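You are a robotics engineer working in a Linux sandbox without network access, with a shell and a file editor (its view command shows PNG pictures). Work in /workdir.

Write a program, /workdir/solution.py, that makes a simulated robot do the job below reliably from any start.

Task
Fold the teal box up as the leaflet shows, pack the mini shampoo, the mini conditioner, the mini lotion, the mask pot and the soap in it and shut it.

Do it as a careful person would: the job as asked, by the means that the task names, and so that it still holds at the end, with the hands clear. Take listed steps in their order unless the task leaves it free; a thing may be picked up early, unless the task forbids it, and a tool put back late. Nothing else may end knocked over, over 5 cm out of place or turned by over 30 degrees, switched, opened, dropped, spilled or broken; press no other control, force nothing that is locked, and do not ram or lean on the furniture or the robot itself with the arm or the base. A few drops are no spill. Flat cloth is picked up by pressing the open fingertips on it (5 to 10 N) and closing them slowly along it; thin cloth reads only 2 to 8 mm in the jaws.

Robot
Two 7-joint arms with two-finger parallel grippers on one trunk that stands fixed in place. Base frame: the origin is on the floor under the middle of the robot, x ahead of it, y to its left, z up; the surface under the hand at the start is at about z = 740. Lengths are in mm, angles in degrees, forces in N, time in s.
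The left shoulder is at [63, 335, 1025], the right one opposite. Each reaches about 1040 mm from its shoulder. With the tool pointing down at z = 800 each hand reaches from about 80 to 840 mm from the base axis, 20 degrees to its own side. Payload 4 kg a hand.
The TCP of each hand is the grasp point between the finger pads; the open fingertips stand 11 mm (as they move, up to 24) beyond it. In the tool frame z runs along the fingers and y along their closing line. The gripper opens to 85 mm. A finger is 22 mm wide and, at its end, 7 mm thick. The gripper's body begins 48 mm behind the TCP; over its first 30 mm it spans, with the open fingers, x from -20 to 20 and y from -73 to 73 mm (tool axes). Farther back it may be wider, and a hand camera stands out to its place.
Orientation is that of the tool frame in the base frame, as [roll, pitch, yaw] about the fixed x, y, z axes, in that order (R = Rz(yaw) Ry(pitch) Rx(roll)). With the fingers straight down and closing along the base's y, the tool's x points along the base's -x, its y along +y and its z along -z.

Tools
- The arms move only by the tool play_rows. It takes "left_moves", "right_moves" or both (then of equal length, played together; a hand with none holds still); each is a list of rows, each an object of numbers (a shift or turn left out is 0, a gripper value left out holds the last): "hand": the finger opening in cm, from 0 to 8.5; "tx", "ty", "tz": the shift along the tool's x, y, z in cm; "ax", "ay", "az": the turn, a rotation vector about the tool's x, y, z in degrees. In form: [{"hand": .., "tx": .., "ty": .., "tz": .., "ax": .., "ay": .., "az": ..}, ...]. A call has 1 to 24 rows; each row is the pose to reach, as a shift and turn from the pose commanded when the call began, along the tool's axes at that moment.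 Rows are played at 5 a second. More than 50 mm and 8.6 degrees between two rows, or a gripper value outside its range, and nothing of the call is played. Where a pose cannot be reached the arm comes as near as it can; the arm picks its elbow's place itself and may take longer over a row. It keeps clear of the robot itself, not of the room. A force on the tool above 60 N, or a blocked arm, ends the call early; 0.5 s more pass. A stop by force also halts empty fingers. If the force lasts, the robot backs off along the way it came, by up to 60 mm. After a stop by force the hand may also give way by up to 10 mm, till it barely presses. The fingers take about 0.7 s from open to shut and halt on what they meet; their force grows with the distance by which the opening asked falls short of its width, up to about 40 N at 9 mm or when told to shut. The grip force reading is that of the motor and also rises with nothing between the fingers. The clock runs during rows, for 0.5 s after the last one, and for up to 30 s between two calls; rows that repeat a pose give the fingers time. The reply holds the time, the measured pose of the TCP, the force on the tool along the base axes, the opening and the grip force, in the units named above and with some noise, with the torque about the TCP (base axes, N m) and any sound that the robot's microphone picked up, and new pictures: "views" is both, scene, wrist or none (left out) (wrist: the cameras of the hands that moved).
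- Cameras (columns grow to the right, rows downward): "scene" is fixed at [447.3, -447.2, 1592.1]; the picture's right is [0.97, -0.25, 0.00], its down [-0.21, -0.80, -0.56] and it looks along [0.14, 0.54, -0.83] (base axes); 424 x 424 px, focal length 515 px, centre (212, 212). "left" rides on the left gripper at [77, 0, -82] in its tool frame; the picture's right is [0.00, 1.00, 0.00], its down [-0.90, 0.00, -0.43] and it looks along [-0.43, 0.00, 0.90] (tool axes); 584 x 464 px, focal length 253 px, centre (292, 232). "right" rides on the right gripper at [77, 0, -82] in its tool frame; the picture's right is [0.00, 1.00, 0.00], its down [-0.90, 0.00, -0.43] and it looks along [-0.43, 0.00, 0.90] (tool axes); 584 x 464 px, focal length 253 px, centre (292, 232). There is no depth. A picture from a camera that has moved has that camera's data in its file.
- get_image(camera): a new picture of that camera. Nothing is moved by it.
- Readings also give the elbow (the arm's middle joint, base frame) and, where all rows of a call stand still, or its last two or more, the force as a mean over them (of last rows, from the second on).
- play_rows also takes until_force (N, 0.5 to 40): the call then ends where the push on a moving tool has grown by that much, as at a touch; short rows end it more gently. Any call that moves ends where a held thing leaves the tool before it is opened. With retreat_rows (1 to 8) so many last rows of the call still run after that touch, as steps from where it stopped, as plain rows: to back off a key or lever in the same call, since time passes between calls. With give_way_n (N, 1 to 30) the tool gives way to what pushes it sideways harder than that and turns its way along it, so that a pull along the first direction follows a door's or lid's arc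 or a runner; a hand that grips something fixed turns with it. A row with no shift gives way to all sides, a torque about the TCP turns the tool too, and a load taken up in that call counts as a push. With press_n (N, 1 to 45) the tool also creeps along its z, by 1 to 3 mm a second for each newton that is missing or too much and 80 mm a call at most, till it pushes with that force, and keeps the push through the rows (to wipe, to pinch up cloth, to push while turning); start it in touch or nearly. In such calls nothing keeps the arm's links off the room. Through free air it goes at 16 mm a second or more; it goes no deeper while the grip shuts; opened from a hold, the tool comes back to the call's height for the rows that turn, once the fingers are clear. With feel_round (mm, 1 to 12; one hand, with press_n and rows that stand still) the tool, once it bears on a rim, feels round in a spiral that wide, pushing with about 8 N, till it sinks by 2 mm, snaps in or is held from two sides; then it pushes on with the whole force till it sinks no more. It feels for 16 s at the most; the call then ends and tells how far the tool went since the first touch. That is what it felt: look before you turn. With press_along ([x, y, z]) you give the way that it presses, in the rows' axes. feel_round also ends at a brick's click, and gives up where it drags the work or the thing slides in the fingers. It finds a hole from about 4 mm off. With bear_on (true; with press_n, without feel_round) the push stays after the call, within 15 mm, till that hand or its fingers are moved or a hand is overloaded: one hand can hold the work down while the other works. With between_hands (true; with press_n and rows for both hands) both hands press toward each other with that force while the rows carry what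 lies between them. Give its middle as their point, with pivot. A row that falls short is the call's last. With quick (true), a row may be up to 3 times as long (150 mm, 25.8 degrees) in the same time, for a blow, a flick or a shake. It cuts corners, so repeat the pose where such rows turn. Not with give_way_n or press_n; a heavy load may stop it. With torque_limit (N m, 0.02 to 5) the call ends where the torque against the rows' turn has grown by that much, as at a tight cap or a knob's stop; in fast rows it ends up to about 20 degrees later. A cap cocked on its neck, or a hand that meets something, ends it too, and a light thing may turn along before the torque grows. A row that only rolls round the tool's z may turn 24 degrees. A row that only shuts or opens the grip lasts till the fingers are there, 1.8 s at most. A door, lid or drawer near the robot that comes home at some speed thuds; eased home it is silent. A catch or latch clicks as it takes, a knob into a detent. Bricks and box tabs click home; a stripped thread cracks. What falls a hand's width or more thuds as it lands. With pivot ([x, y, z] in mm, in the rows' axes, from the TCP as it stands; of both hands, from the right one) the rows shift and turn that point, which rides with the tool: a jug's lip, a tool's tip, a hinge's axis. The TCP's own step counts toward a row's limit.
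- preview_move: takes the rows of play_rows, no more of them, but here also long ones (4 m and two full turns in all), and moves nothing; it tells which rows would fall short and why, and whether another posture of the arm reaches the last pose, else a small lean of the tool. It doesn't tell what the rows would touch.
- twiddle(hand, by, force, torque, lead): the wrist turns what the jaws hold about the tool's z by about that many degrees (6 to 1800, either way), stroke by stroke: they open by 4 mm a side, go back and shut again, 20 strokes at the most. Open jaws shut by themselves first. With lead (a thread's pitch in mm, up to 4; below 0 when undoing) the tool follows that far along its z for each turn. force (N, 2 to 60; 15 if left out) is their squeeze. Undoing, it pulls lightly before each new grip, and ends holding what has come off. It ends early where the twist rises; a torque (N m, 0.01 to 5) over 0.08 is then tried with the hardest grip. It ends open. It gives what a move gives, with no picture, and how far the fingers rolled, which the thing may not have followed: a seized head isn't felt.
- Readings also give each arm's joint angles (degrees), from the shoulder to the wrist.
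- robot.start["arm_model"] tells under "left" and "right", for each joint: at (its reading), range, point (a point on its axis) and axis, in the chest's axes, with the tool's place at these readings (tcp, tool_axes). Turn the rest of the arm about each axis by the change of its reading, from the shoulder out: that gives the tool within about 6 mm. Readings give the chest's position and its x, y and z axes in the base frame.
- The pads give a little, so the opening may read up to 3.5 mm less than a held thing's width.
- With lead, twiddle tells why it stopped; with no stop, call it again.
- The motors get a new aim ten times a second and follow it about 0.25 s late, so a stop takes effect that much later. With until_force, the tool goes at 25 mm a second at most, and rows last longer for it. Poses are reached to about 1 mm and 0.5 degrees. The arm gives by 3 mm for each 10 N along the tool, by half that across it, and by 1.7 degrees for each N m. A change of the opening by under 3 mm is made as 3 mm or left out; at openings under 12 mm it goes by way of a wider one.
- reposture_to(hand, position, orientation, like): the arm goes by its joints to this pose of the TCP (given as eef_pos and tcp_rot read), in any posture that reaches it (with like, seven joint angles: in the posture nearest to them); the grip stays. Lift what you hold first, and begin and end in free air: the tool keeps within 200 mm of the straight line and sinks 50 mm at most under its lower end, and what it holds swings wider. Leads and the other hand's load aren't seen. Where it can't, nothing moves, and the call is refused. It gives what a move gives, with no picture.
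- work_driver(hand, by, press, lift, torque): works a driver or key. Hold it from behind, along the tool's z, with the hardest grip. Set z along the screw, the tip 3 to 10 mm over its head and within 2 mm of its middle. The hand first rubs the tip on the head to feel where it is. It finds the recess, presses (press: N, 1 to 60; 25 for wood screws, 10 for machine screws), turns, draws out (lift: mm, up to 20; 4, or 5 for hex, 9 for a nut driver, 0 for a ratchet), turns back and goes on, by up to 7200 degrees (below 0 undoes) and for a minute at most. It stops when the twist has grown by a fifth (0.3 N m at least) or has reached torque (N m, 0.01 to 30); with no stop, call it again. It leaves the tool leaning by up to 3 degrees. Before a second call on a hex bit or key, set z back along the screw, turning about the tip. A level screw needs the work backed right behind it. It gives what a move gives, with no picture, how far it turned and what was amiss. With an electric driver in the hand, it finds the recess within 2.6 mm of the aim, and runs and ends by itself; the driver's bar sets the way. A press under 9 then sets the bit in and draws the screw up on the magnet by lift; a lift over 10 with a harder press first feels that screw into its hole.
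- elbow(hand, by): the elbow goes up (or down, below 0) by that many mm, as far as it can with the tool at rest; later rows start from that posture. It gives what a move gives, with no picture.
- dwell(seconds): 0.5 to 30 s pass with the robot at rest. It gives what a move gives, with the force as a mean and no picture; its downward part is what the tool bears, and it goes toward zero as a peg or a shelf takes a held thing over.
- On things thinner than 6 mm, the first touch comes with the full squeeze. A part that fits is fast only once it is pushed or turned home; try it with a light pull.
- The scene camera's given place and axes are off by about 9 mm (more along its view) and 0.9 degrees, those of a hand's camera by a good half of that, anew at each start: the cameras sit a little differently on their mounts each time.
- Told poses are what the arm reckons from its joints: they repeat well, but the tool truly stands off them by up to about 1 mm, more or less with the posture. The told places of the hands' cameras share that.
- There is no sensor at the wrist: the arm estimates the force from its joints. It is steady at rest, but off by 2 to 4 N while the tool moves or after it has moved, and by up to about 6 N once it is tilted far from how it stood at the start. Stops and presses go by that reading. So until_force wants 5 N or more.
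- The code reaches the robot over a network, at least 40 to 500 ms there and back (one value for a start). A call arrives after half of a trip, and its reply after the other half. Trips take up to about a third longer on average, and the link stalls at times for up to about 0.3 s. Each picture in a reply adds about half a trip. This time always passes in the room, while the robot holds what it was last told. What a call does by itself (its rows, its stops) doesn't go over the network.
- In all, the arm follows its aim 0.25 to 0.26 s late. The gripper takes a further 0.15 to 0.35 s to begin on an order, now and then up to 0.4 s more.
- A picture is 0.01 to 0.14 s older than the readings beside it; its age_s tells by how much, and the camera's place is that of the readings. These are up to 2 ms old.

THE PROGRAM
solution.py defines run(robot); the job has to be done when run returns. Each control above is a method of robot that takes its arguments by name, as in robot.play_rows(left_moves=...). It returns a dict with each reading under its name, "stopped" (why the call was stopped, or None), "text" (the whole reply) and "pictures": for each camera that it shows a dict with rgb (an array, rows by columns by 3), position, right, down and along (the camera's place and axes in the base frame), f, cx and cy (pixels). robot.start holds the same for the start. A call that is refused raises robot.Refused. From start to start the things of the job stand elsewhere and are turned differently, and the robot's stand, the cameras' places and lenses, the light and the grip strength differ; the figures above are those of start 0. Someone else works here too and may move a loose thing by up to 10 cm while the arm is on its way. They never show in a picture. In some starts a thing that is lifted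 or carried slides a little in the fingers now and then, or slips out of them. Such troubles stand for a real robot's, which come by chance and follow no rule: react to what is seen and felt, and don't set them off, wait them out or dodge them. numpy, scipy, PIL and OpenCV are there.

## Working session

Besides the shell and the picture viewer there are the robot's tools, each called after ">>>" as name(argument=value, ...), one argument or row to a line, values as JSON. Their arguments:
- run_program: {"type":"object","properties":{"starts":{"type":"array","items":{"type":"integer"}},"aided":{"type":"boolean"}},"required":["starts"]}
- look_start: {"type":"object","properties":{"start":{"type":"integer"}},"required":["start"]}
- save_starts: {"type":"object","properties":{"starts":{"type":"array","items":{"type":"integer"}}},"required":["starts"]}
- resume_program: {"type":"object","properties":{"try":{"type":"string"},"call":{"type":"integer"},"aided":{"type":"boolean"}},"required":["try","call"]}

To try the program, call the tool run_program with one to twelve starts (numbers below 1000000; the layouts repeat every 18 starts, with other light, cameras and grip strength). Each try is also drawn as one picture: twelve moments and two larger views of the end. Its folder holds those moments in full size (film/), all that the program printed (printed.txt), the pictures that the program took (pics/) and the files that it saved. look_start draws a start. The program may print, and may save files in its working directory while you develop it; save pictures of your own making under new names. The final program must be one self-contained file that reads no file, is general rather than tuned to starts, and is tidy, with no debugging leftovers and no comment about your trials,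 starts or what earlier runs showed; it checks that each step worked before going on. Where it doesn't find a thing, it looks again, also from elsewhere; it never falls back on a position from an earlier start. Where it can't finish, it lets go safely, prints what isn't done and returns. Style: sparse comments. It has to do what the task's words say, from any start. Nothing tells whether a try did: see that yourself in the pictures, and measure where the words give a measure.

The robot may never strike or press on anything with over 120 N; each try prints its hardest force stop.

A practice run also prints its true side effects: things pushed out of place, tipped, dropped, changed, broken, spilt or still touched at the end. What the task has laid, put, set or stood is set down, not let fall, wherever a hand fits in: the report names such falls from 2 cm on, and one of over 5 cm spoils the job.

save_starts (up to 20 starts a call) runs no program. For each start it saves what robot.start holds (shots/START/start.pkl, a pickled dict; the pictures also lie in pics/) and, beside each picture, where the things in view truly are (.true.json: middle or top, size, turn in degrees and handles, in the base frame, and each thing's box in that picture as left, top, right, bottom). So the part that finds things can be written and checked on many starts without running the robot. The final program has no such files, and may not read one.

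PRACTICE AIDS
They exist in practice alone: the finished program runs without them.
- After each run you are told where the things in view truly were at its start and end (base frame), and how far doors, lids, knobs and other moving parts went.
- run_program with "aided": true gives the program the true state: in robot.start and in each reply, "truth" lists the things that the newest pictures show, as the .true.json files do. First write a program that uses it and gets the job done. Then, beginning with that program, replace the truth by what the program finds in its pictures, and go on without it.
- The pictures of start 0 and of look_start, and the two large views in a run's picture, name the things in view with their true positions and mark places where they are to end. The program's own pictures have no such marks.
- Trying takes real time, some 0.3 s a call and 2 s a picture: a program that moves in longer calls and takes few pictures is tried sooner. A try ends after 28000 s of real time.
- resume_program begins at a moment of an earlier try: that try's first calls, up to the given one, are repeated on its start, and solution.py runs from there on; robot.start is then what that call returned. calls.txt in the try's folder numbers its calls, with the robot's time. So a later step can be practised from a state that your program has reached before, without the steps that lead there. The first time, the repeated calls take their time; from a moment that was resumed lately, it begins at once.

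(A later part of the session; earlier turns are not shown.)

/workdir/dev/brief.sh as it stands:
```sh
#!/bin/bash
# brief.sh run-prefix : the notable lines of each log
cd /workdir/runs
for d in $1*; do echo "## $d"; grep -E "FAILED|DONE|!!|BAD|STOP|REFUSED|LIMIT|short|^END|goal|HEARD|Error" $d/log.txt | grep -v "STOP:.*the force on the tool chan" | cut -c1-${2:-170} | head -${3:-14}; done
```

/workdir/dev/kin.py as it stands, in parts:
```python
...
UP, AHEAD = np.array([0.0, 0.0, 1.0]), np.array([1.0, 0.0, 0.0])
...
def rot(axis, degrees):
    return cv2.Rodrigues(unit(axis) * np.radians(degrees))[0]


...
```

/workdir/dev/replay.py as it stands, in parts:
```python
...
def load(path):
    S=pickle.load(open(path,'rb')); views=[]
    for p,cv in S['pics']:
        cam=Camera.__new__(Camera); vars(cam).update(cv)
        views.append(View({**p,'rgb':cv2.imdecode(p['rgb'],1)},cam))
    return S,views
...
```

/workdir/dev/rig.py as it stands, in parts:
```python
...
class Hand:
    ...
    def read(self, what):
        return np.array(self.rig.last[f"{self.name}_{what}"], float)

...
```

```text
truly, at the end (base frame, mm): teal box inside top [488.0, 82.0, 743.0], turned 180.0 degrees; teal box wall top middle [489.0, 157.0, 793.0], turned to 88.2 degrees (shut 90.0, open 0.0); teal box front wall middle [489.0, 161.0, 767.0], turned to 89.4 degrees (shut 90.0, open 0.0); teal box inner wall middle [489.0, 153.0, 768.0], turned to 91.0 degrees (shut 90.0, open 0.0); teal box lid flap middle [489.0, 149.0, 769.0], turned to 86.5 degrees (shut 90.0, open 0.0); teal box lid middle [488.0, 77.0, 791.0], turned to 93.2 degrees (shut 90.0, open 0.0); teal box right lid wing middle [376.0, 80.0, 772.0], turned to 90.1 degrees (shut 90.0, open 0.0); teal box right side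 middle [372.0, 85.0, 767.0], turned to 89.4 degrees (shut 90.0, open 0.0); teal box left lid wing middle [600.0, 79.0, 772.0], turned to 90.3 degrees (shut 90.0, open 0.0); teal box left side middle [605.0, 83.0, 767.0], turned to 89.4 degrees (shut 90.0, open 0.0); teal box back wall middle [488.0, 6.0, 767.0], turned to 87.6 degrees (shut 90.0, open 0.0)
truly, parts that move: teal box right lid wing turns from 90 (shut) to 0 (open) degrees: 0 at the start, 0 to 161.1 on the way, 90.1 at the end; teal box inner wall turns from 90 (shut) to 0 (open) degrees: -0 at the start, -0 to 137.9 on the way, 91 at the end; teal box wall top turns from 90 (shut) to 0 (open) degrees: -0 at the start, -0.1 to 90.4 on the way, 88.2 at the end; teal box lid flap turns from 90 (shut) to 0 (open) degrees: 0 at the start, 0 to 110.8 on the way, 86.5 at the end; teal box lid turns from 90 (shut) to 0 (open) degrees: 0 at the start, -0.8 to 93.2 on the way, 93.2 at the end; teal box right front ear turns from 90 (shut) to 0 (open) degrees: -0 at the start, -69.8 to 162.3 on the way, 89.6 at the end; teal box front wall turns from 90 (shut) to 0 (open) degrees: -0 at the start, -0.2 to 90.5 on the way, 89.4 at the end; teal box right back ear turns from 90 (shut) to 0 (open) degrees: 0 at the start, -69.8 to 158.8 on the way, 89.5 at the end

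start 9: the program ran to its end; ended at 881 s after 545 calls; force stops 0; side effects: none; picture: runs/063_start9/film.png
truly, at the start (base frame, mm): teal box middle [579.0, 30.0, 741.0], turned -161.0 degrees; mini shampoo middle [506.0, 268.0, 750.0], turned -94.0 degrees; teal box inside top [580.0, 28.0, 743.0], turned -161.0 degrees; mini conditioner middle [552.0, 385.0, 750.0], turned 96.0 degrees; mini lotion middle [751.0, -378.0, 750.0], turned -104.0 degrees; mask pot middle [418.0, 234.0, 751.0], turned 169.0 degrees; soap middle [587.0, -502.0, 750.0], turned 87.0 degrees; teal box right lid wing middle [520.0, -204.0, 741.0], turned to 0.0 degrees (shut 90.0, open 0.0); teal box right back ear middle [477.0, -112.0, 741.0], turned to 0.0 degrees (shut 90.0, open 0.0); teal box inner wall middle [528.0, 181.0, 741.0], turned to -0.0 degrees (shut 90.0, open 0.0); teal box wall top middle [537.0, 154.0, 741.0], turned to -0.0 degrees (shut 90.0, open 0.0); teal box lid middle [643.0, -159.0, 741.0], turned to 0.0 degrees (shut 90.0, open 0.0); teal box front wall middle [546.0, 127.0, 741.0], turned to -0.0 degrees (shut 90.0, open 0.0); teal box lid flap middle [673.0, -247.0, 741.0], turned to 0.0 degrees (shut 90.0, open 0.0); teal box back wall middle [612.0, -67.0, 741.0], turned to -0.0 degrees (shut 90.0, open 0.0); teal box right front ear middle [412.0, 81.0, 741.0], turned to -0.0 degrees (shut 90.0, open 0.0)
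truly, at the end (base frame, mm): teal box middle [463.0, 73.0, 741.0], turned -177.0 degrees; teal box inside top [463.0, 71.0, 743.0], turned -177.0 degrees; teal box wall top middle [460.0, 146.0, 793.0], turned to 88.3 degrees (shut 90.0, open 0.0); teal box front wall middle [459.0, 150.0, 767.0], turned to 89.4 degrees (shut 90.0, open 0.0); teal box lid flap middle [460.0, 138.0, 769.0], turned to 86.5 degrees (shut 90.0, open 0.0); teal box lid middle [463.0, 66.0, 791.0], turned to 93.2 degrees (shut 90.0, open 0.0); teal box right lid wing middle [351.0, 63.0, 772.0], turned to 90.4 degrees (shut 90.0, open 0.0); teal box right side middle [346.0, 67.0, 767.0], turned to 89.7 degrees (shut 90.0, open 0.0); teal box left lid wing middle [575.0, 74.0, 772.0], turned to 89.8 degrees (shut 90.0, open 0.0); teal box left side middle [580.0, 78.0, 767.0], turned to 89.4 degrees (shut 90.0, open 0.0); teal box back wall middle [467.0, -5.0, 767.0], turned to 87.6 degrees (shut 90.0, open 0.0)
truly, parts that move: teal box right lid wing turns from 90 (shut) to 0 (open) degrees: 0 at the start, 0 to 161.3 on the way, 90.4 at the end; teal box right back ear turns from 90 (shut) to 0 (open) degrees: 0 at the start, -72 to 157 on the way, 89.4 at the end; teal box inner wall turns from 90 (shut) to 0 (open) degrees: -0 at the start, -0 to 138.1 on the way, 90.9 at the end; teal box wall top turns from 90 (shut) to 0 (open) degrees: -0 at the start, -0.1 to 90.3 on the way, 88.3 at the end; teal box lid turns from 90 (shut) to 0 (open) degrees: 0 at the start, -0.1 to 93.2 on the way, 93.2 at the end; teal box front wall turns from 90 (shut) to 0 (open) degrees: -0 at the start, -0.2 to 90.6 on the way, 89.4 at the end; teal box lid flap turns from 90 (shut) to 0 (open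) degrees: 0 at the start, 0 to 112.4 on the way, 86.5 at the end; teal box back wall turns from 90 (shut) to 0 (open) degrees: -0 at the start, -0.2 to 90.5 on the way, 87.6 at the end

start 12: the program ran to its end; ended at 994 s after 572 calls; force stops 0; side effects: none; picture: runs/063_start12/film.png
truly, at the start (base frame, mm): teal box middle [437.0, 0.0, 741.0], turned 149.0 degrees; mini shampoo middle [307.0, 234.0, 750.0], turned 142.0 degrees; teal box inside top [436.0, -1.0, 743.0], turned 149.0 degrees; mini conditioner middle [617.0, 217.0, 750.0], turned 96.0 degrees; mini lotion middle [511.0, -378.0, 750.0], turned 35.0 degrees; mask pot middle [565.0, 330.0, 751.0], turned 119.0 degrees; soap middle [495.0, -499.0, 750.0], turned -100.0 degrees; teal box left back ear middle [507.0, -160.0, 741.0], turned to 0.0 degrees (shut 90.0, open 0.0); teal box left lid wing middle [446.0, -241.0, 741.0], turned to 0.0 degrees (shut 90.0, open 0.0); teal box left side middle [559.0, -72.0, 741.0], turned to 0.0 degrees (shut 90.0, open 0.0); teal box lid middle [335.0, -171.0, 741.0], turned to -0.0 degrees (shut 90.0, open 0.0); teal box back wall middle [384.0, -88.0, 741.0], turned to -0.0 degrees (shut 90.0, open 0.0); teal box inner wall middle [518.0, 137.0, 741.0], turned to -0.0 degrees (shut 90.0, open 0.0); teal box wall top middle [504.0, 113.0, 741.0], turned to -0.0 degrees (shut 90.0, open 0.0); teal box lid flap middle [287.0, -250.0, 741.0], turned to 0.0 degrees (shut 90.0, open 0.0); teal box right front ear middle [367.0, 161.0, 741.0], turned to -0.0 degrees (shut 90.0, open 0.0)
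truly, at the end (base frame, mm): teal box inside top [457.0, 77.0, 743.0], turned 179.0 degrees; teal box wall top middle [459.0, 152.0, 793.0], turned to 88.5 degrees (shut 90.0, open 0.0); teal box front wall middle [459.0, 156.0, 767.0], turned to 89.4 degrees (shut 90.0, open 0.0); teal box lid flap middle [458.0, 144.0, 769.0], turned to 86.5 degrees (shut 90.0, open 0.0); teal box lid middle [457.0, 72.0, 792.0], turned to 93.2 degrees (shut 90.0, open 0.0); teal box right lid wing middle [345.0, 76.0, 772.0], turned to 90.1 degrees (shut 90.0, open 0.0); teal box right side middle [341.0, 81.0, 767.0], turned to 89.6 degrees (shut 90.0, open 0.0); teal box left lid wing middle [569.0, 73.0, 772.0], turned to 90.7 degrees (shut 90.0, open 0.0); teal box left side middle [574.0, 77.0, 767.0], turned to 89.4 degrees (shut 90.0, open 0.0); teal box back wall middle [456.0, 1.0, 767.0], turned to 87.6 degrees (shut 90.0, open 0.0)
truly, parts that move: teal box left back ear turns from 90 (shut) to 0 (open) degrees: 0 at the start, -68.7 to 159.1 on the way, 89.5 at the end; teal box left lid wing turns from 90 (shut) to 0 (open) degrees: 0 at the start, 0 to 159.9 on the way, 90.7 at the end; teal box left side turns from 90 (shut) to 0 (open) degrees: 0 at the start, 0 to 158.1 on the way, 89.4 at the end; teal box lid turns from 90 (shut) to 0 (open) degrees: -0 at the start, -0.1 to 93.2 on the way, 93.2 at the end; teal box back wall turns from 90 (shut) to 0 (open) degrees: -0 at the start, -0.5 to 90.5 on the way, 87.6 at the end; teal box inner wall turns from 90 (shut) to 0 (open) degrees: -0 at the start, -0 to 136.7 on the way, 90.7 at the end; teal box wall top turns from 90 (shut) to 0 (open) degrees: -0 at the start, -0.2 to 90.5 on the way, 88.5 at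 the end; teal box lid flap turns from 90 (shut) to 0 (open) degrees: 0 at the start, 0 to 113.8 on the way, 86.5 at the end

start 13: the program ran to its end; ended at 974 s after 545 calls; force stops 0; side effects: none; picture: runs/063_start13/film.png
truly, at the start (base frame, mm): teal box middle [481.0, 81.0, 741.0], turned 170.0 degrees; mini shampoo middle [652.0, 458.0, 750.0], turned 122.0 degrees; teal box inside top [481.0, 79.0, 743.0], turned 170.0 degrees; mini conditioner middle [334.0, 356.0, 750.0], turned -27.0 degrees; mini lotion middle [648.0, -232.0, 750.0], turned 31.0 degrees; mask pot middle [442.0, 463.0, 751.0], turned 176.0 degrees; soap middle [471.0, -303.0, 750.0], turned 49.0 degrees; teal box right back ear middle [323.0, 6.0, 741.0], turned to 0.0 degrees (shut 90.0, open 0.0); teal box right lid wing middle [315.0, -94.0, 741.0], turned to 0.0 degrees (shut 90.0, open 0.0); teal box back wall middle [463.0, -20.0, 741.0], turned to -0.0 degrees (shut 90.0, open 0.0); teal box lid middle [445.0, -115.0, 741.0], turned to 0.0 degrees (shut 90.0, open 0.0); teal box inner wall middle [510.0, 238.0, 741.0], turned to -0.0 degrees (shut 90.0, open 0.0); teal box right side middle [341.0, 107.0, 741.0], turned to 0.0 degrees (shut 90.0, open 0.0); teal box wall top middle [505.0, 210.0, 741.0], turned to -0.0 degrees (shut 90.0, open 0.0); teal box lid flap middle [429.0, -206.0, 741.0], turned to 0.0 degrees (shut 90.0, open 0.0); teal box front wall middle [499.0, 182.0, 741.0], turned to -0.0 degrees (shut 90.0, open 0.0)
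truly, at the end (base frame, mm): teal box inside top [485.0, 75.0, 743.0], turned 180.0 degrees; teal box wall top middle [485.0, 150.0, 793.0], turned to 88.6 degrees (shut 90.0, open 0.0); teal box front wall middle [485.0, 153.0, 767.0], turned to 89.4 degrees (shut 90.0, open 0.0); teal box inner wall middle [485.0, 146.0, 768.0], turned to 90.6 degrees (shut 90.0, open 0.0); teal box lid flap middle [485.0, 142.0, 770.0], turned to 86.6 degrees (shut 90.0, open 0.0); teal box lid middle [485.0, 69.0, 792.0], turned to 93.1 degrees (shut 90.0, open 0.0); teal box right lid wing middle [373.0, 72.0, 772.0], turned to 89.5 degrees (shut 90.0, open 0.0); teal box right side middle [369.0, 77.0, 767.0], turned to 89.4 degrees (shut 90.0, open 0.0); teal box left side middle [602.0, 76.0, 767.0], turned to 89.4 degrees (shut 90.0, open 0.0); teal box back wall middle [485.0, -1.0, 767.0], turned to 87.6 degrees (shut 90.0, open 0.0)
truly, parts that move: teal box right back ear turns from 90 (shut) to 0 (open) degrees: 0 at the start, -69.8 to 155.9 on the way, 89.4 at the end; teal box right lid wing turns from 90 (shut) to 0 (open) degrees: 0 at the start, 0 to 161 on the way, 89.5 at the end; teal box back wall turns from 90 (shut) to 0 (open) degrees: -0 at the start, -0.3 to 90.5 on the way, 87.6 at the end; teal box lid turns from 90 (shut) to 0 (open) degrees: 0 at the start, -0.1 to 93.1 on the way, 93.1 at the end; teal box inner wall turns from 90 (shut) to 0 (open) degrees: -0 at the start, -0 to 136.7 on the way, 90.6 at the end; teal box right side turns from 90 (shut) to 0 (open) degrees: 0 at the start, 0 to 158.4 on the way, 89.4 at the end; teal box wall top turns from 90 (shut) to 0 (open) degrees: -0 at the start, -0.1 to 90.4 on the way, 88.6 at the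 end; teal box lid flap turns from 90 (shut) to 0 (open) degrees: 0 at the start, 0 to 111.5 on the way, 86.6 at the end

start 15: the program ran to its end; ended at 1124 s after 583 calls; force stops 0; side effects: none; picture: runs/063_start15/film.png
truly, at the start (base frame, mm): teal box middle [467.0, 4.0, 741.0], turned 171.0 degrees; mini shampoo middle [490.0, 259.0, 750.0], turned 160.0 degrees; teal box inside top [467.0, 2.0, 743.0], turned 171.0 degrees; mini conditioner middle [589.0, 248.0, 750.0], turned -102.0 degrees; mini lotion middle [713.0, -424.0, 750.0], turned 31.0 degrees; mask pot middle [339.0, 216.0, 751.0], turned -103.0 degrees; soap middle [482.0, -406.0, 750.0], turned -176.0 degrees; teal box inner wall middle [491.0, 161.0, 741.0], turned to -0.0 degrees (shut 90.0, open 0.0); teal box wall top middle [487.0, 133.0, 741.0], turned to -0.0 degrees (shut 90.0, open 0.0); teal box front wall middle [482.0, 105.0, 741.0], turned to -0.0 degrees (shut 90.0, open 0.0); teal box lid flap middle [423.0, -285.0, 741.0], turned to 0.0 degrees (shut 90.0, open 0.0); teal box lid middle [437.0, -193.0, 741.0], turned to 0.0 degrees (shut 90.0, open 0.0); teal box left lid wing middle [567.0, -216.0, 741.0], turned to 0.0 degrees (shut 90.0, open 0.0); teal box left front ear middle [623.0, 84.0, 741.0], turned to -0.0 degrees (shut 90.0, open 0.0); teal box right front ear middle [342.0, 126.0, 741.0], turned to -0.0 degrees (shut 90.0, open 0.0); teal box back wall middle [452.0, -97.0, 741.0], turned to -0.0 degrees (shut 90.0, open 0.0)
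truly, at the end (base frame, mm): teal box inside top [458.0, 82.0, 743.0], turned 180.0 degrees; teal box wall top middle [458.0, 157.0, 793.0], turned to 87.9 degrees (shut 90.0, open 0.0); teal box front wall middle [458.0, 161.0, 767.0], turned to 89.4 degrees (shut 90.0, open 0.0); teal box inner wall middle [458.0, 153.0, 768.0], turned to 91.3 degrees (shut 90.0, open 0.0); teal box lid flap middle [458.0, 149.0, 770.0], turned to 86.7 degrees (shut 90.0, open 0.0); teal box lid middle [458.0, 77.0, 792.0], turned to 93.0 degrees (shut 90.0, open 0.0); teal box right lid wing middle [346.0, 80.0, 772.0], turned to 90.6 degrees (shut 90.0, open 0.0); teal box right side middle [341.0, 84.0, 767.0], turned to 90.0 degrees (shut 90.0, open 0.0); teal box left lid wing middle [570.0, 79.0, 772.0], turned to 89.8 degrees (shut 90.0, open 0.0); teal box left side middle [575.0, 83.0, 767.0], turned to 89.4 degrees (shut 90.0, open 0.0); teal box back wall middle [457.0, 6.0, 767.0], turned to 87.6 degrees (shut 90.0, open 0.0)
truly, parts that move: teal box inner wall turns from 90 (shut) to 0 (open) degrees: -0 at the start, -0 to 138.1 on the way, 91.3 at the end; teal box wall top turns from 90 (shut) to 0 (open) degrees: -0 at the start, -0.1 to 89.7 on the way, 87.9 at the end; teal box front wall turns from 90 (shut) to 0 (open) degrees: -0 at the start, -0.2 to 90.6 on the way, 89.4 at the end; teal box lid flap turns from 90 (shut) to 0 (open) degrees: 0 at the start, 0 to 112.5 on the way, 86.7 at the end; teal box lid turns from 90 (shut) to 0 (open) degrees: 0 at the start, -0.2 to 93 on the way, 93 at the end; teal box left lid wing turns from 90 (shut) to 0 (open) degrees: 0 at the start, 0 to 157.6 on the way, 89.8 at the end; teal box left front ear turns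 from 90 (shut) to 0 (open) degrees: -0 at the start, -68.3 to 164.5 on the way, 89.6 at the end; teal box right front ear turns from 90 (shut) to 0 (open) degrees: -0 at the start, -72 to 162 on the way, 89.6 at the end

start 16: the program ran to its end; ended at 856 s after 539 calls; force stops 0; side effects: none; picture: runs/063_start16/film.png
truly, at the start (base frame, mm): teal box middle [461.0, 36.0, 741.0], turned 18.0 degrees; mini shampoo middle [617.0, 510.0, 750.0], turned 77.0 degrees; teal box inside top [460.0, 38.0, 743.0], turned 18.0 degrees; mini conditioner middle [316.0, 460.0, 750.0], turned 149.0 degrees; mini lotion middle [555.0, -266.0, 750.0], turned -82.0 degrees; mask pot middle [578.0, 344.0, 751.0], turned 94.0 degrees; soap middle [433.0, -300.0, 750.0], turned 125.0 degrees; teal box right lid wing middle [524.0, 269.0, 741.0], turned to 0.0 degrees (shut 90.0, open 0.0); teal box lid middle [400.0, 226.0, 741.0], turned to 0.0 degrees (shut 90.0, open 0.0); teal box right back ear middle [565.0, 177.0, 741.0], turned to 0.0 degrees (shut 90.0, open 0.0); teal box lid flap middle [372.0, 314.0, 741.0], turned to 0.0 degrees (shut 90.0, open 0.0); teal box back wall middle [430.0, 134.0, 741.0], turned to -0.0 degrees (shut 90.0, open 0.0); teal box left front ear middle [357.0, -105.0, 741.0], turned to -0.0 degrees (shut 90.0, open 0.0); teal box left side middle [325.0, -7.0, 741.0], turned to 0.0 degrees (shut 90.0, open 0.0); teal box front wall middle [492.0, -61.0, 741.0], turned to -0.0 degrees (shut 90.0, open 0.0); teal box wall top middle [501.0, -89.0, 741.0], turned to -0.0 degrees (shut 90.0, open 0.0)
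truly, at the end (base frame, mm): teal box middle [457.0, -75.0, 741.0], turned 1.0 degrees; teal box inside top [457.0, -73.0, 743.0], turned 1.0 degrees; teal box wall top middle [459.0, -148.0, 793.0], turned to 88.1 degrees (shut 90.0, open 0.0); teal box front wall middle [459.0, -152.0, 767.0], turned to 89.4 degrees (shut 90.0, open 0.0); teal box lid flap middle [459.0, -140.0, 769.0], turned to 86.4 degrees (shut 90.0, open 0.0); teal box lid middle [457.0, -68.0, 791.0], turned to 93.4 degrees (shut 90.0, open 0.0); teal box left lid wing middle [345.0, -73.0, 772.0], turned to 90.4 degrees (shut 90.0, open 0.0); teal box left side middle [341.0, -77.0, 767.0], turned to 89.4 degrees (shut 90.0, open 0.0); teal box right lid wing middle [570.0, -69.0, 772.0], turned to 88.7 degrees (shut 90.0, open 0.0); teal box right side middle [574.0, -73.0, 767.0], turned to 89.4 degrees (shut 90.0, open 0.0); teal box back wall middle [456.0, 3.0, 767.0], turned to 87.6 degrees (shut 90.0, open 0.0); leaflet middle [819.0, 219.0, 873.0], turned -83.0 degrees
truly, parts that move: teal box right lid wing turns from 90 (shut) to 0 (open) degrees: 0 at the start, 0 to 157 on the way, 88.7 at the end; teal box lid turns from 90 (shut) to 0 (open) degrees: 0 at the start, -0.2 to 93.4 on the way, 93.4 at the end; teal box right back ear turns from 90 (shut) to 0 (open) degrees: 0 at the start, -68.7 to 158.2 on the way, 89.5 at the end; teal box lid flap turns from 90 (shut) to 0 (open) degrees: 0 at the start, 0 to 113 on the way, 86.4 at the end; teal box back wall turns from 90 (shut) to 0 (open) degrees: -0 at the start, -0.6 to 90.5 on the way, 87.6 at the end; teal box left front ear turns from 90 (shut) to 0 (open) degrees: -0 at the start, -70.1 to 162.4 on the way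, 89.6 at the end; teal box left side turns from 90 (shut) to 0 (open) degrees: 0 at the start, 0 to 158.4 on the way, 89.4 at the end; teal box front wall turns from 90 (shut) to 0 (open) degrees: -0 at the start, -0.2 to 90.5 on the way, 89.4 at the end

start 17: the program ran to its end; ended at 988 s after 566 calls; force stops 0; side effects: none; picture: runs/063_start17/film.png
truly, at the start (base frame, mm): teal box middle [587.0, 17.0, 741.0], turned -166.0 degrees; mini shampoo middle [643.0, 267.0, 750.0], turned -81.0 degrees; teal box inside top [587.0, 15.0, 743.0], turned -166.0 degrees; mini conditioner middle [639.0, 374.0, 750.0], turned 163.0 degrees; mini lotion middle [602.0, -453.0, 750.0], turned -162.0 degrees; mask pot middle [546.0, 279.0, 751.0], turned 130.0 degrees; soap middle [446.0, -328.0, 750.0], turned 148.0 degrees; teal box right lid wing middle [508.0, -211.0, 741.0], turned to 0.0 degrees (shut 90.0, open 0.0); teal box right back ear middle [473.0, -116.0, 741.0], turned to 0.0 degrees (shut 90.0, open 0.0); teal box back wall middle [611.0, -83.0, 741.0], turned to -0.0 degrees (shut 90.0, open 0.0); teal box lid middle [635.0, -177.0, 741.0], turned to 0.0 degrees (shut 90.0, open 0.0); teal box right side middle [449.0, -18.0, 741.0], turned to 0.0 degrees (shut 90.0, open 0.0); teal box inner wall middle [548.0, 171.0, 741.0], turned to -0.0 degrees (shut 90.0, open 0.0); teal box lid flap middle [657.0, -266.0, 741.0], turned to 0.0 degrees (shut 90.0, open 0.0); teal box wall top middle [555.0, 144.0, 741.0], turned to -0.0 degrees (shut 90.0, open 0.0); teal box front wall middle [562.0, 116.0, 741.0], turned to -0.0 degrees (shut 90.0, open 0.0)
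truly, at the end (base frame, mm): teal box inside top [514.0, 83.0, 743.0], turned -179.0 degrees; teal box wall top middle [512.0, 158.0, 793.0], turned to 87.9 degrees (shut 90.0, open 0.0); teal box front wall middle [512.0, 161.0, 767.0], turned to 89.4 degrees (shut 90.0, open 0.0); teal box inner wall middle [512.0, 154.0, 768.0], turned to 91.3 degrees (shut 90.0, open 0.0); teal box lid flap middle [512.0, 150.0, 768.0], turned to 86.0 degrees (shut 90.0, open 0.0); teal box lid middle [514.0, 77.0, 791.0], turned to 93.7 degrees (shut 90.0, open 0.0); teal box right side middle [397.0, 82.0, 767.0], turned to 89.5 degrees (shut 90.0, open 0.0); teal box right lid wing middle [402.0, 78.0, 771.0], turned to 90.0 degrees (shut 90.0, open 0.0); teal box left side middle [631.0, 87.0, 767.0], turned to 89.5 degrees (shut 90.0, open 0.0); teal box back wall middle [516.0, 7.0, 767.0], turned to 87.6 degrees (shut 90.0, open 0.0)
truly, parts that move: teal box right lid wing turns from 90 (shut) to 0 (open) degrees: 0 at the start, -0.1 to 162.5 on the way, 90 at the end; teal box right back ear turns from 90 (shut) to 0 (open) degrees: 0 at the start, -72.3 to 156.4 on the way, 89.6 at the end; teal box back wall turns from 90 (shut) to 0 (open) degrees: -0 at the start, -0.6 to 90.5 on the way, 87.6 at the end; teal box lid turns from 90 (shut) to 0 (open) degrees: 0 at the start, -0.1 to 93.7 on the way, 93.7 at the end; teal box right side turns from 90 (shut) to 0 (open) degrees: 0 at the start, -0.4 to 159.1 on the way, 89.5 at the end; teal box inner wall turns from 90 (shut) to 0 (open) degrees: -0 at the start, -0 to 136.9 on the way, 91.3 at the end; teal box lid flap turns from 90 (shut) to 0 (open) degrees: 0 at the start, 0 to 112 on the way, 86 at the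 end; teal box wall top turns from 90 (shut) to 0 (open) degrees: -0 at the start, -0.2 to 90 on the way, 87.9 at the end

start 20: the program ran to its end; ended at 910 s after 552 calls; force stops 0; side effects: none; picture: runs/063_start20/film.png
truly, at the start (base frame, mm): teal box middle [426.0, 101.0, 741.0], turned -177.0 degrees; mini shampoo middle [452.0, 327.0, 750.0], turned 76.0 degrees; teal box inside top [426.0, 99.0, 743.0], turned -177.0 degrees; mini conditioner middle [404.0, 433.0, 750.0], turned 88.0 degrees; mini lotion middle [520.0, -354.0, 750.0], turned -120.0 degrees; mask pot middle [585.0, 470.0, 751.0], turned 94.0 degrees; soap middle [369.0, -317.0, 750.0], turned -12.0 degrees; teal box lid middle [437.0, -98.0, 741.0], turned to 0.0 degrees (shut 90.0, open 0.0); teal box lid flap middle [443.0, -191.0, 741.0], turned to 0.0 degrees (shut 90.0, open 0.0); teal box back wall middle [432.0, -1.0, 741.0], turned to -0.0 degrees (shut 90.0, open 0.0); teal box left lid wing middle [569.0, -94.0, 741.0], turned to 0.0 degrees (shut 90.0, open 0.0); teal box inner wall middle [417.0, 260.0, 741.0], turned to -0.0 degrees (shut 90.0, open 0.0); teal box right lid wing middle [306.0, -109.0, 741.0], turned to 0.0 degrees (shut 90.0, open 0.0); teal box wall top middle [418.0, 232.0, 741.0], turned to -0.0 degrees (shut 90.0, open 0.0); teal box left front ear middle [562.0, 211.0, 741.0], turned to -0.0 degrees (shut 90.0, open 0.0); teal box left back ear middle [574.0, 7.0, 741.0], turned to 0.0 degrees (shut 90.0, open 0.0)
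truly, at the end (base frame, mm): teal box middle [437.0, 80.0, 741.0], turned 179.0 degrees; teal box inside top [437.0, 78.0, 743.0], turned 179.0 degrees; teal box wall top middle [438.0, 154.0, 793.0], turned to 90.2 degrees (shut 90.0, open 0.0); teal box front wall middle [438.0, 157.0, 767.0], turned to 89.4 degrees (shut 90.0, open 0.0); teal box inner wall middle [438.0, 150.0, 767.0], turned to 89.0 degrees (shut 90.0, open 0.0); teal box lid flap middle [438.0, 145.0, 769.0], turned to 86.6 degrees (shut 90.0, open 0.0); teal box lid middle [437.0, 73.0, 792.0], turned to 93.1 degrees (shut 90.0, open 0.0); teal box left lid wing middle [549.0, 75.0, 772.0], turned to 89.9 degrees (shut 90.0, open 0.0); teal box right lid wing middle [325.0, 77.0, 772.0], turned to 89.4 degrees (shut 90.0, open 0.0); teal box left side middle [554.0, 79.0, 767.0], turned to 89.4 degrees (shut 90.0, open 0.0); teal box right side middle [320.0, 81.0, 767.0], turned to 89.4 degrees (shut 90.0, open 0.0); teal box back wall middle [437.0, 2.0, 767.0], turned to 87.6 degrees (shut 90.0, open 0.0)
truly, parts that move: teal box lid turns from 90 (shut) to 0 (open) degrees: 0 at the start, -0.5 to 93.1 on the way, 93.1 at the end; teal box lid flap turns from 90 (shut) to 0 (open) degrees: 0 at the start, 0 to 112.9 on the way, 86.6 at the end; teal box back wall turns from 90 (shut) to 0 (open) degrees: -0 at the start, -0.4 to 90.5 on the way, 87.6 at the end; teal box left lid wing turns from 90 (shut) to 0 (open) degrees: 0 at the start, 0 to 159.1 on the way, 89.9 at the end; teal box inner wall turns from 90 (shut) to 0 (open) degrees: -0 at the start, -0 to 136.4 on the way, 89 at the end; teal box right lid wing turns from 90 (shut) to 0 (open) degrees: 0 at the start, 0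 to 158.1 on the way, 89.4 at the end; teal box wall top turns from 90 (shut) to 0 (open) degrees: -0 at the start, -0.1 to 92.6 on the way, 90.2 at the end; teal box left front ear turns from 90 (shut) to 0 (open) degrees: -0 at the start, -68.7 to 161 on the way, 89.6 at the end

start 28: the program ran to its end; ended at 920 s after 557 calls; force stops 0; side effects: none; picture: runs/063_start28/film.png
truly, at the start (base frame, mm): teal box middle [371.0, 102.0, 741.0], turned 171.0 degrees; mini shampoo middle [636.0, 477.0, 750.0], turned -95.0 degrees; teal box inside top [371.0, 100.0, 743.0], turned 171.0 degrees; mini conditioner middle [581.0, 379.0, 750.0], turned 10.0 degrees; mini lotion middle [467.0, -278.0, 750.0], turned 34.0 degrees; mask pot middle [337.0, 432.0, 751.0], turned -65.0 degrees; soap middle [286.0, -272.0, 750.0], turned 126.0 degrees; teal box left back ear middle [494.0, -22.0, 741.0], turned to 0.0 degrees (shut 90.0, open 0.0); teal box left lid wing middle [468.0, -120.0, 741.0], turned to 0.0 degrees (shut 90.0, open 0.0); teal box back wall middle [354.0, 1.0, 741.0], turned to -0.0 degrees (shut 90.0, open 0.0); teal box lid middle [338.0, -95.0, 741.0], turned to 0.0 degrees (shut 90.0, open 0.0); teal box left side middle [511.0, 78.0, 741.0], turned to 0.0 degrees (shut 90.0, open 0.0); teal box lid flap middle [323.0, -186.0, 741.0], turned to 0.0 degrees (shut 90.0, open 0.0); teal box inner wall middle [397.0, 259.0, 741.0], turned to -0.0 degrees (shut 90.0, open 0.0); leaflet middle [735.0, 82.0, 873.0], turned -99.0 degrees; teal box right lid wing middle [208.0, -77.0, 741.0], turned to 0.0 degrees (shut 90.0, open 0.0)
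truly, at the end (base frame, mm): teal box wall top middle [410.0, 157.0, 793.0], turned to 88.9 degrees (shut 90.0, open 0.0); teal box front wall middle [411.0, 160.0, 767.0], turned to 89.4 degrees (shut 90.0, open 0.0); teal box inner wall middle [410.0, 153.0, 768.0], turned to 90.3 degrees (shut 90.0, open 0.0); teal box lid flap middle [410.0, 148.0, 769.0], turned to 86.5 degrees (shut 90.0, open 0.0); teal box lid middle [410.0, 76.0, 792.0], turned to 93.2 degrees (shut 90.0, open 0.0); teal box left lid wing middle [522.0, 78.0, 772.0], turned to 90.1 degrees (shut 90.0, open 0.0); teal box left side middle [527.0, 82.0, 767.0], turned to 89.4 degrees (shut 90.0, open 0.0); teal box right lid wing middle [298.0, 80.0, 772.0], turned to 89.9 degrees (shut 90.0, open 0.0); teal box right side middle [293.0, 84.0, 767.0], turned to 89.4 degrees (shut 90.0, open 0.0); teal box back wall middle [409.0, 5.0, 767.0], turned to 87.6 degrees (shut 90.0, open 0.0); leaflet middle [735.0, 82.0, 873.0], turned -99.0 degrees
truly, parts that move: teal box left back ear turns from 90 (shut) to 0 (open) degrees: 0 at the start, -74.1 to 153.5 on the way, 89.4 at the end; teal box left lid wing turns from 90 (shut) to 0 (open) degrees: 0 at the start, 0 to 159.6 on the way, 90.1 at the end; teal box back wall turns from 90 (shut) to 0 (open) degrees: -0 at the start, -1.2 to 90.5 on the way, 87.6 at the end; teal box lid turns from 90 (shut) to 0 (open) degrees: 0 at the start, -0.3 to 93.2 on the way, 93.2 at the end; teal box left side turns from 90 (shut) to 0 (open) degrees: 0 at the start, 0 to 159.6 on the way, 89.4 at the end; teal box lid flap turns from 90 (shut) to 0 (open) degrees: 0 at the start, 0 to 113.7 on the way, 86.5 at the end; teal box inner wall turns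 from 90 (shut) to 0 (open) degrees: -0 at the start, -0 to 137.9 on the way, 90.3 at the end; teal box right lid wing turns from 90 (shut) to 0 (open) degrees: 0 at the start, 0 to 161 on the way, 89.9 at the end
```

```bash
cd /workdir/dev; ./brief.sh 063 150 9
```

```text
## 063_start12
   box (438,2,149) edge 231.0 goal (451,65,180)
260 t466 attempt>roll:1082 L(-60,-73,6)g14 r(72,-69,55)F(2,3,43) HEARD:click, click wt=90 iw=91
484 t854 pack>stow:1507 R(-178,292,38)g12 STOP:stopped in row 14 (right hand): the held thing left the tool; the comm soap(624,-260,750,0)
   !! Slipped a thing slipped out of the fingers
===== DONE 569 991.7
END fw=89 wt=88 iw=91 bw=88 l=93 lf=86 rs=90 rbe=89 rfe=90 rlw=90 ls=89 lbe=90 lfe=90 llw=91 x=457 y=79 yaw=179 z=740
## 063_start13
   box (481,81,170) edge 279.0 goal (484,65,180)
236 t446 press>bear:250 R(72,-72,59) STOP:stopped in row 2 (left hand): the held thing left the tool; the comman wt=51 iw=122
246 t460 attempt>roll:1082 L(-60,-73,7)g14 r(72,-70,54)F(0,1,43) HEARD:click, click wt=90 iw=91 ls=89
===== DONE 542 972.1
END fw=89 wt=89 iw=91 bw=88 l=93 lf=87 rs=89 rbe=89 rfe=90 rlw=90 ls=89 lbe=90 lfe=90 llw=90 x=485 y=76 yaw=180 z=740
## 063_start15
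   box (468,5,171) edge 231.0 goal (451,65,180)
271 t534 attempt>roll:1082 L(-60,-74,6)g14 r(72,-70,54)F(-2,0,43) HEARD:click, click wt=89 iw=92
===== DONE 580 1120.3
END fw=89 wt=88 iw=91 bw=88 l=93 lf=87 rs=90 rbe=90 rfe=90 rlw=91 ls=89 lbe=90 lfe=90 llw=90 x=458 y=84 yaw=180 z=740
## 063_start16
   box (462,35,18) edge 231.0 goal (451,-65,0)
239 t390 press>bear:245 L(-72,-72,59)F(0,-0,5) STOP:stopped in row 4 (right hand): the held thing left the tool; the comma wt=54 iw=118 rs=88
247 t400 attempt>roll:1082 l(-71,-70,54)F(-0,0,43) R(61,-73,8)g14 HEARD:click, click wt=89 iw=91 ls=89
===== DONE 536 854.6
END fw=89 wt=88 iw=91 bw=88 l=93 lf=86 rs=89 rbe=90 rfe=90 rlw=89 ls=89 lbe=90 lfe=90 llw=90 x=457 y=-75 z=740
## 063_start17
   box (585,18,194) edge 379.0 goal (508,65,180)
258 t464 press>bear:245 R(72,-73,59) STOP:stopped in row 4 (left hand): the held thing left the tool; the comman wt=58 iw=115 y=69
267 t476 attempt>roll:1082 L(-60,-74,7)g14 r(71,-71,55)F(0,0,42) HEARD:click, click wt=89 iw=91 rs=89
===== DONE 563 986.1
END fw=89 wt=88 iw=91 bw=88 l=94 lf=86 rs=90 rbe=90 rfe=90 rlw=90 ls=90 lbe=90 lfe=90 llw=90 x=514 y=84 yaw=-179 z=740
## 063_start20
   box (425,102,183) edge 227.0 goal (432,65,180)
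247 t429 press>bear:245 R(72,-72,58) STOP:stopped in row 4 (left hand): the held thing left the tool; the comman wt=62 iw=110 yaw=180
251 t434 press>bear:250 R(71,-70,55)F(-0,2,29) HEARD:click, click wt=83 iw=98
===== DONE 549 908.4
END fw=89 wt=90 iw=89 bw=88 l=93 lf=87 rs=89 rbe=89 rfe=90 rlw=89 ls=89 lbe=89 lfe=90 llw=90 x=437 y=80 yaw=179 z=740
## 063_start28
   box (371,103,171) edge 179.0 goal (449,65,180)
54 t97 clear_way>pick:1312 R(163,338,34)g60 LIMIT3 q(7,24,-9,144,17,12,-86) 
55 t101 pick>touch:240 R(163,338,7)g60 LIMIT3 q(-13,36,-36,145,78,21,-149) 
56 t103 clear_way>pick:1314 R(164,338,4)g40 LIMIT3 q(-13,36,-36,145,78,21,-149) 
57 t104 clear_way>put_aside:1351 R(164,338,35)g40 LIMIT3 q(-21,32,-47,143,60,26,-132) soap(286,-273,780,0)
59 t107 set_down>touch:240 R(98,508,20)g12 q(-56,40,-48,130,58,35,-92) STOP:stopped in row 1 (right hand): the held thing left the tool; the comma 
   !! Slipped a thing slipped out of the fingers
182 t302 ears>fold_ear:987 L(170,-84,9) LIMIT3 q(42,29,-3,141,10,10,-145) r(1,23,9)F(3,0,41) 
259 t440 attempt>roll:1082 L(-60,-73,7)g14 r(71,-69,54)F(1,-0,42) HEARD:click, click wt=90 iw=91
## 063_start3
   box (483,66,184) edge 227.0 goal (452,65,180)
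228 t419 attempt>roll:1075 L(-59,-61,33)g37 r(-0,24,9)F(-3,-0,36) STOP:stopped in row 3 (left hand): the held thing left the tool; the comman fw=86 wt
246 t448 attempt>roll:1082 L(-61,-73,6)g14 r(73,-70,54)F(-2,1,43) HEARD:click, click wt=89 iw=91
===== DONE 537 948.1
END fw=89 wt=88 iw=91 bw=88 l=93 lf=87 rs=90 rbe=90 rfe=90 rlw=90 ls=89 lbe=89 lfe=90 llw=88 x=453 y=80 yaw=180 z=740
## 063_start4
   box (384,48,198) edge 179.0 goal (434,65,180)
237 t396 attempt>roll:1082 L(-59,-73,7)g14 r(72,-69,54)F(1,-1,44) HEARD:click, click wt=89 iw=91
===== DONE 523 859.6
END fw=89 wt=88 iw=91 bw=88 l=93 lf=87 rs=89 rbe=90 rfe=90 rlw=90 ls=89 lbe=90 lfe=90 llw=90 x=431 y=85 yaw=-179 z=740
## 063_start6
   box (552,-65,193) edge 327.0 goal (456,65,180)
231 t411 attempt>roll:1075 L(-61,-61,34)g35 r(-1,21,9)F(2,1,37) STOP:stopped in row 3 (left hand): the held thing left the tool; the comman wt=7 iw=12
249 t438 attempt>roll:1082 L(-61,-73,8)g14 r(71,-69,54)F(5,-0,42) HEARD:click, click wt=89 iw=91
===== DONE 550 958.5
END fw=89 wt=88 iw=91 bw=88 l=93 lf=87 rs=89 rbe=90 rfe=90 rlw=90 ls=89 lbe=90 lfe=90 llw=90 x=462 y=77 yaw=-179 z=740
## 063_start7
   box (602,87,186) edge 279.0 goal (484,65,180)
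237 t443 press>bear:245 R(72,-71,58) STOP:stopped in row 4 (left hand): the held thing left the tool; the comman wt=61 iw=112
246 t456 attempt>roll:1082 L(-60,-74,7)g14 r(72,-70,54)F(-0,-0,43) HEARD:click, click wt=90 iw=91 ls=89
===== DONE 549 986.8
END fw=89 wt=88 iw=91 bw=88 l=93 lf=86 rs=89 rbe=90 rfe=90 rlw=90 ls=89 lbe=90 lfe=90 llw=90 x=488 y=84 yaw=180 z=740
## 063_start9
   box (578,31,199) edge 327.0 goal (456,65,180)
245 t408 attempt>roll:1081 L(-60,-73,6)g9 r(72,-69,55)F(1,-1,45) HEARD:click, click wt=80 iw=100
===== DONE 542 879.8
END fw=89 wt=88 iw=91 bw=88 l=93 lf=86 rs=90 rbe=89 rfe=90 rlw=90 ls=89 lbe=90 lfe=90 llw=90 x=463 y=73 yaw=-177 z=740
```

```bash
cd /workdir/dev; cat > inside.py <<'EOF'
import pickle,glob,sys,numpy as np
exec(open('/workdir/dev/kin.py').read())
for d in sorted(glob.glob('/workdir/runs/%s*'%sys.argv[1])):
    try: S=pickle.load(open(d+'/state_shut.pkl','rb'))
    except Exception: print(d,'-'); continue
    T=S['T']; b=T['teal box']; R=rot(UP,b['yaw']); c=np.array(b['centre'])
    print(d[-11:],*['%s(%.0f,%.0f,%.0f|%.0f,t%.0f)'%(k.split()[-1][:4],*((np.array(T[k]['centre'])-c)@R),(T[k]['yaw']-b['yaw'])%180,T[k].get('tilt',0)) for k in ('mini shampoo','mini conditioner','mini lotion','mask pot','soap')])
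EOF
python3 inside.py 063; ls /workdir/pics | head -40; ls ../runs/063_start28/pics | head -12
```

```text
063_start12 sham(-52,33,12|89,t2) cond(47,33,12|89,t2) loti(-62,-22,12|89,t2) pot(11,-22,13|150,t0) soap(67,-24,12|0,t0)
063_start13 sham(-49,35,12|90,t2) cond(44,35,12|90,t2) loti(-61,-23,12|90,t2) pot(11,-21,13|27,t0) soap(72,-21,12|0,t0)
063_start15 sham(-53,33,12|89,t2) cond(44,33,12|92,t2) loti(-62,-22,12|90,t2) pot(10,-22,13|107,t0) soap(70,-22,12|0,t0)
063_start16 sham(-45,32,12|90,t2) cond(50,33,12|91,t2) loti(-57,-23,12|90,t2) pot(15,-22,13|124,t0) soap(72,-22,12|1,t0)
063_start17 sham(-50,33,12|89,t2) cond(45,33,12|92,t2) loti(-62,-24,12|90,t2) pot(12,-22,13|160,t0) soap(72,-22,12|0,t0)
063_start20 sham(-53,34,12|90,t2) cond(46,33,12|89,t2) loti(-62,-23,12|90,t2) pot(11,-23,13|125,t0) soap(69,-23,12|0,t0)
063_start28 sham(-51,34,12|90,t2) cond(45,35,12|90,t2) loti(-61,-21,12|90,t2) pot(10,-21,13|145,t0) soap(70,-24,12|179,t0)
/063_start3 sham(-52,34,12|90,t2) cond(45,34,12|92,t2) loti(-60,-22,12|90,t2) pot(12,-20,13|56,t0) soap(70,-21,12|0,t0)
/063_start4 sham(-50,35,12|91,t2) cond(46,36,12|90,t2) loti(-60,-21,12|90,t2) pot(10,-21,13|46,t0) soap(69,-19,12|1,t0)
/063_start6 sham(-49,34,12|90,t2) cond(46,35,12|88,t2) loti(-63,-23,12|90,t2) pot(9,-20,13|136,t0) soap(70,-21,12|0,t0)
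/063_start7 sham(-49,33,12|91,t2) cond(45,35,12|91,t2) loti(-61,-23,12|90,t2) pot(11,-21,13|140,t0) soap(70,-21,12|0,t0)
/063_start9 sham(-52,34,12|89,t2) cond(47,33,12|89,t2) loti(-61,-21,12|89,t2) pot(10,-22,13|19,t0) soap(68,-23,12|179,t0)
a.png
blank.npy
items.npy
lay0.png
lay1.png
s0big.png
scenes0.png
scenes1.png
v.png
000_left.json
000_left.png
000_right.json
000_right.png
000_scene.json
000_scene.png
005_left.json
005_left.png
006_right.json
006_right.png
008_left.json
008_left.png
```

```bash
cd /workdir/dev; python3 - <<'EOF'
import cv2,json,glob,numpy as np,pickle
# best view of the leaflet among the survey pictures of one run
S=pickle.load(open('/workdir/runs/063_start28/state_sides.pkl','rb')); c=np.array(S['T']['leaflet']['centre'])
best=[]
for f in glob.glob('/workdir/runs/063_start28/pics/*.json'):
    if 'true' in f: continue
    j=json.load(open(f)); 
    if 'position' not in j: continue
    v=c-np.array(j['position']); d=np.linalg.norm(v); best.append((v@np.array(j['along'])/d,d,f))
best.sort(reverse=True); print(best[:5])
im=cv2.imread('/workdir/start0/pics/000_scene.png'); print(im.shape)
EOF
ls /workdir/start0 /workdir/start0/pics; ls /workdir
```

```text
[(np.float64(0.9638712238591475), np.float64(1197.6565659653857), '/workdir/runs/063_start28/pics/608_scene.json'), (np.float64(0.9638712238591475), np.float64(1197.6565659653857), '/workdir/runs/063_start28/pics/000_scene.json'), (np.float64(0.7964517280698481), np.float64(489.49239013492337), '/workdir/runs/063_start28/pics/015_left.json'), (np.float64(0.7819015380014602), np.float64(438.378227105316), '/workdir/runs/063_start28/pics/000_right.json'), (np.float64(0.7697238458386245), np.float64(598.8397949368428), '/workdir/runs/063_start28/pics/016_right.json')]
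(424, 424, 3)
/workdir/start0:
pics

/workdir/start0/pics:
000_left.json
000_left.png
000_right.json
000_right.png
000_scene.json
000_scene.png
__pycache__
dev
pics
runs
shots
solution.py
start0
```

```bash
cd /workdir; python3 - <<'EOF'
import cv2,numpy as np
a=cv2.imread('runs/063_start28/pics/608_scene.png'); b=cv2.imread('start0/pics/000_scene.png')
a=cv2.resize(a[0:260,164:424],None,fx=3.2,fy=3.2,interpolation=cv2.INTER_CUBIC); b=cv2.resize(b[0:260,164:424],None,fx=3.2,fy=3.2,interpolation=cv2.INTER_CUBIC)
cv2.imwrite('pics/v.png',a)
EOF
```

```text
(no output)
```

View /workdir/pics/v.png

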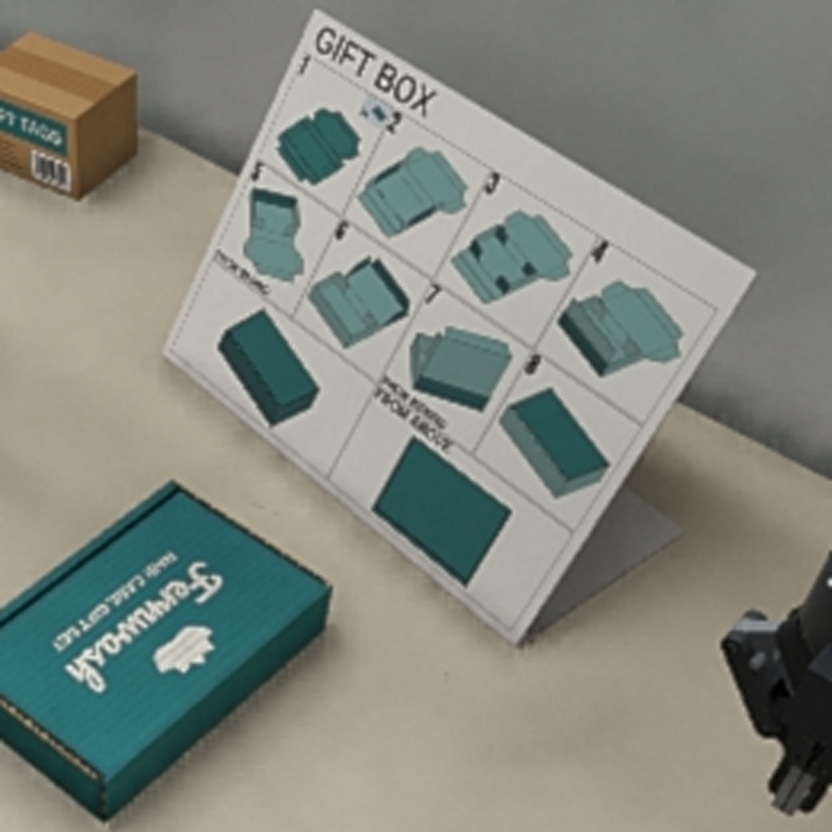

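```bash
cd /workdir/runs; grep -E "(shampoo|conditioner|lotion|pot|soap|leaflet|tags|[a-z]{4,})\([0-9]" 063*/log.txt | grep -vE "put_aside|stow|touch|set_down|lower|FIND|SEE|tuck|swing_lid|push_lid|box \(" | cut -c1-170 | head -20; echo; for d in 063*; do echo $d $(grep -c "fold_flap>prise" $d/log.txt) prise5 $(grep -c ">curl" $d/log.txt) $(grep -c "fold_flap>bend" $d/log.txt) $(grep -c "fold_ear:" $d/log.txt) slides $(grep -c "make_room>slide" $d/log.txt) picks $(grep -c "pick>touch" $d/log.txt) repost $(grep -c "travel>reposture" $d/log.txt) reach $(grep -c "out of reach" $d/log.txt) LIMIT $(grep -c LIMIT $d/log.txt) minSEE $(grep SEE $d/log.txt | awk '{split($4,a,"/"); r=a[1]/a[2]; if (m==""||r<m) m=r} END {printf "%.2f", m}'); done
```

```text
063_start15/log.txt:33 t66 clear_way>pick:1314 L(16,-267,4)g34 shampoo(487,259,750,0)
063_start15/log.txt:470 t923 pack>pick:1312 L(94,-267,33)g63 q(2,28,6,132,-9,20,41) pot(447,280,751,0)
063_start20/log.txt:396 t673 pack>pick:1314 L(-80,-305,5)g34 shampoo(514,376,751,3)

063_start12 25 prise5 11 20 16 slides 3 picks 9 repost 0 reach 0 LIMIT 0 minSEE 0.66
063_start13 25 prise5 11 20 16 slides 3 picks 7 repost 0 reach 0 LIMIT 0 minSEE 0.65
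063_start15 25 prise5 11 20 16 slides 3 picks 10 repost 0 reach 0 LIMIT 0 minSEE 0.68
063_start16 25 prise5 11 20 16 slides 3 picks 7 repost 0 reach 0 LIMIT 0 minSEE 0.53
063_start17 27 prise5 11 24 16 slides 3 picks 8 repost 0 reach 0 LIMIT 0 minSEE 0.67
063_start20 25 prise5 11 20 16 slides 2 picks 8 repost 0 reach 0 LIMIT 0 minSEE 0.69
063_start28 25 prise5 11 24 16 slides 5 picks 7 repost 1 reach 5 LIMIT 17 minSEE 0.72
063_start3 25 prise5 11 20 16 slides 2 picks 7 repost 0 reach 0 LIMIT 0 minSEE 0.69
063_start4 25 prise5 11 20 16 slides 3 picks 6 repost 0 reach 0 LIMIT 0 minSEE 0.55
063_start6 27 prise5 11 20 16 slides 3 picks 7 repost 0 reach 0 LIMIT 0 minSEE 0.54
063_start7 25 prise5 11 20 16 slides 5 picks 6 repost 0 reach 0 LIMIT 0 minSEE 0.63
063_start9 27 prise5 11 20 16 slides 3 picks 7 repost 0 reach 0 LIMIT 0 minSEE 0.70
```

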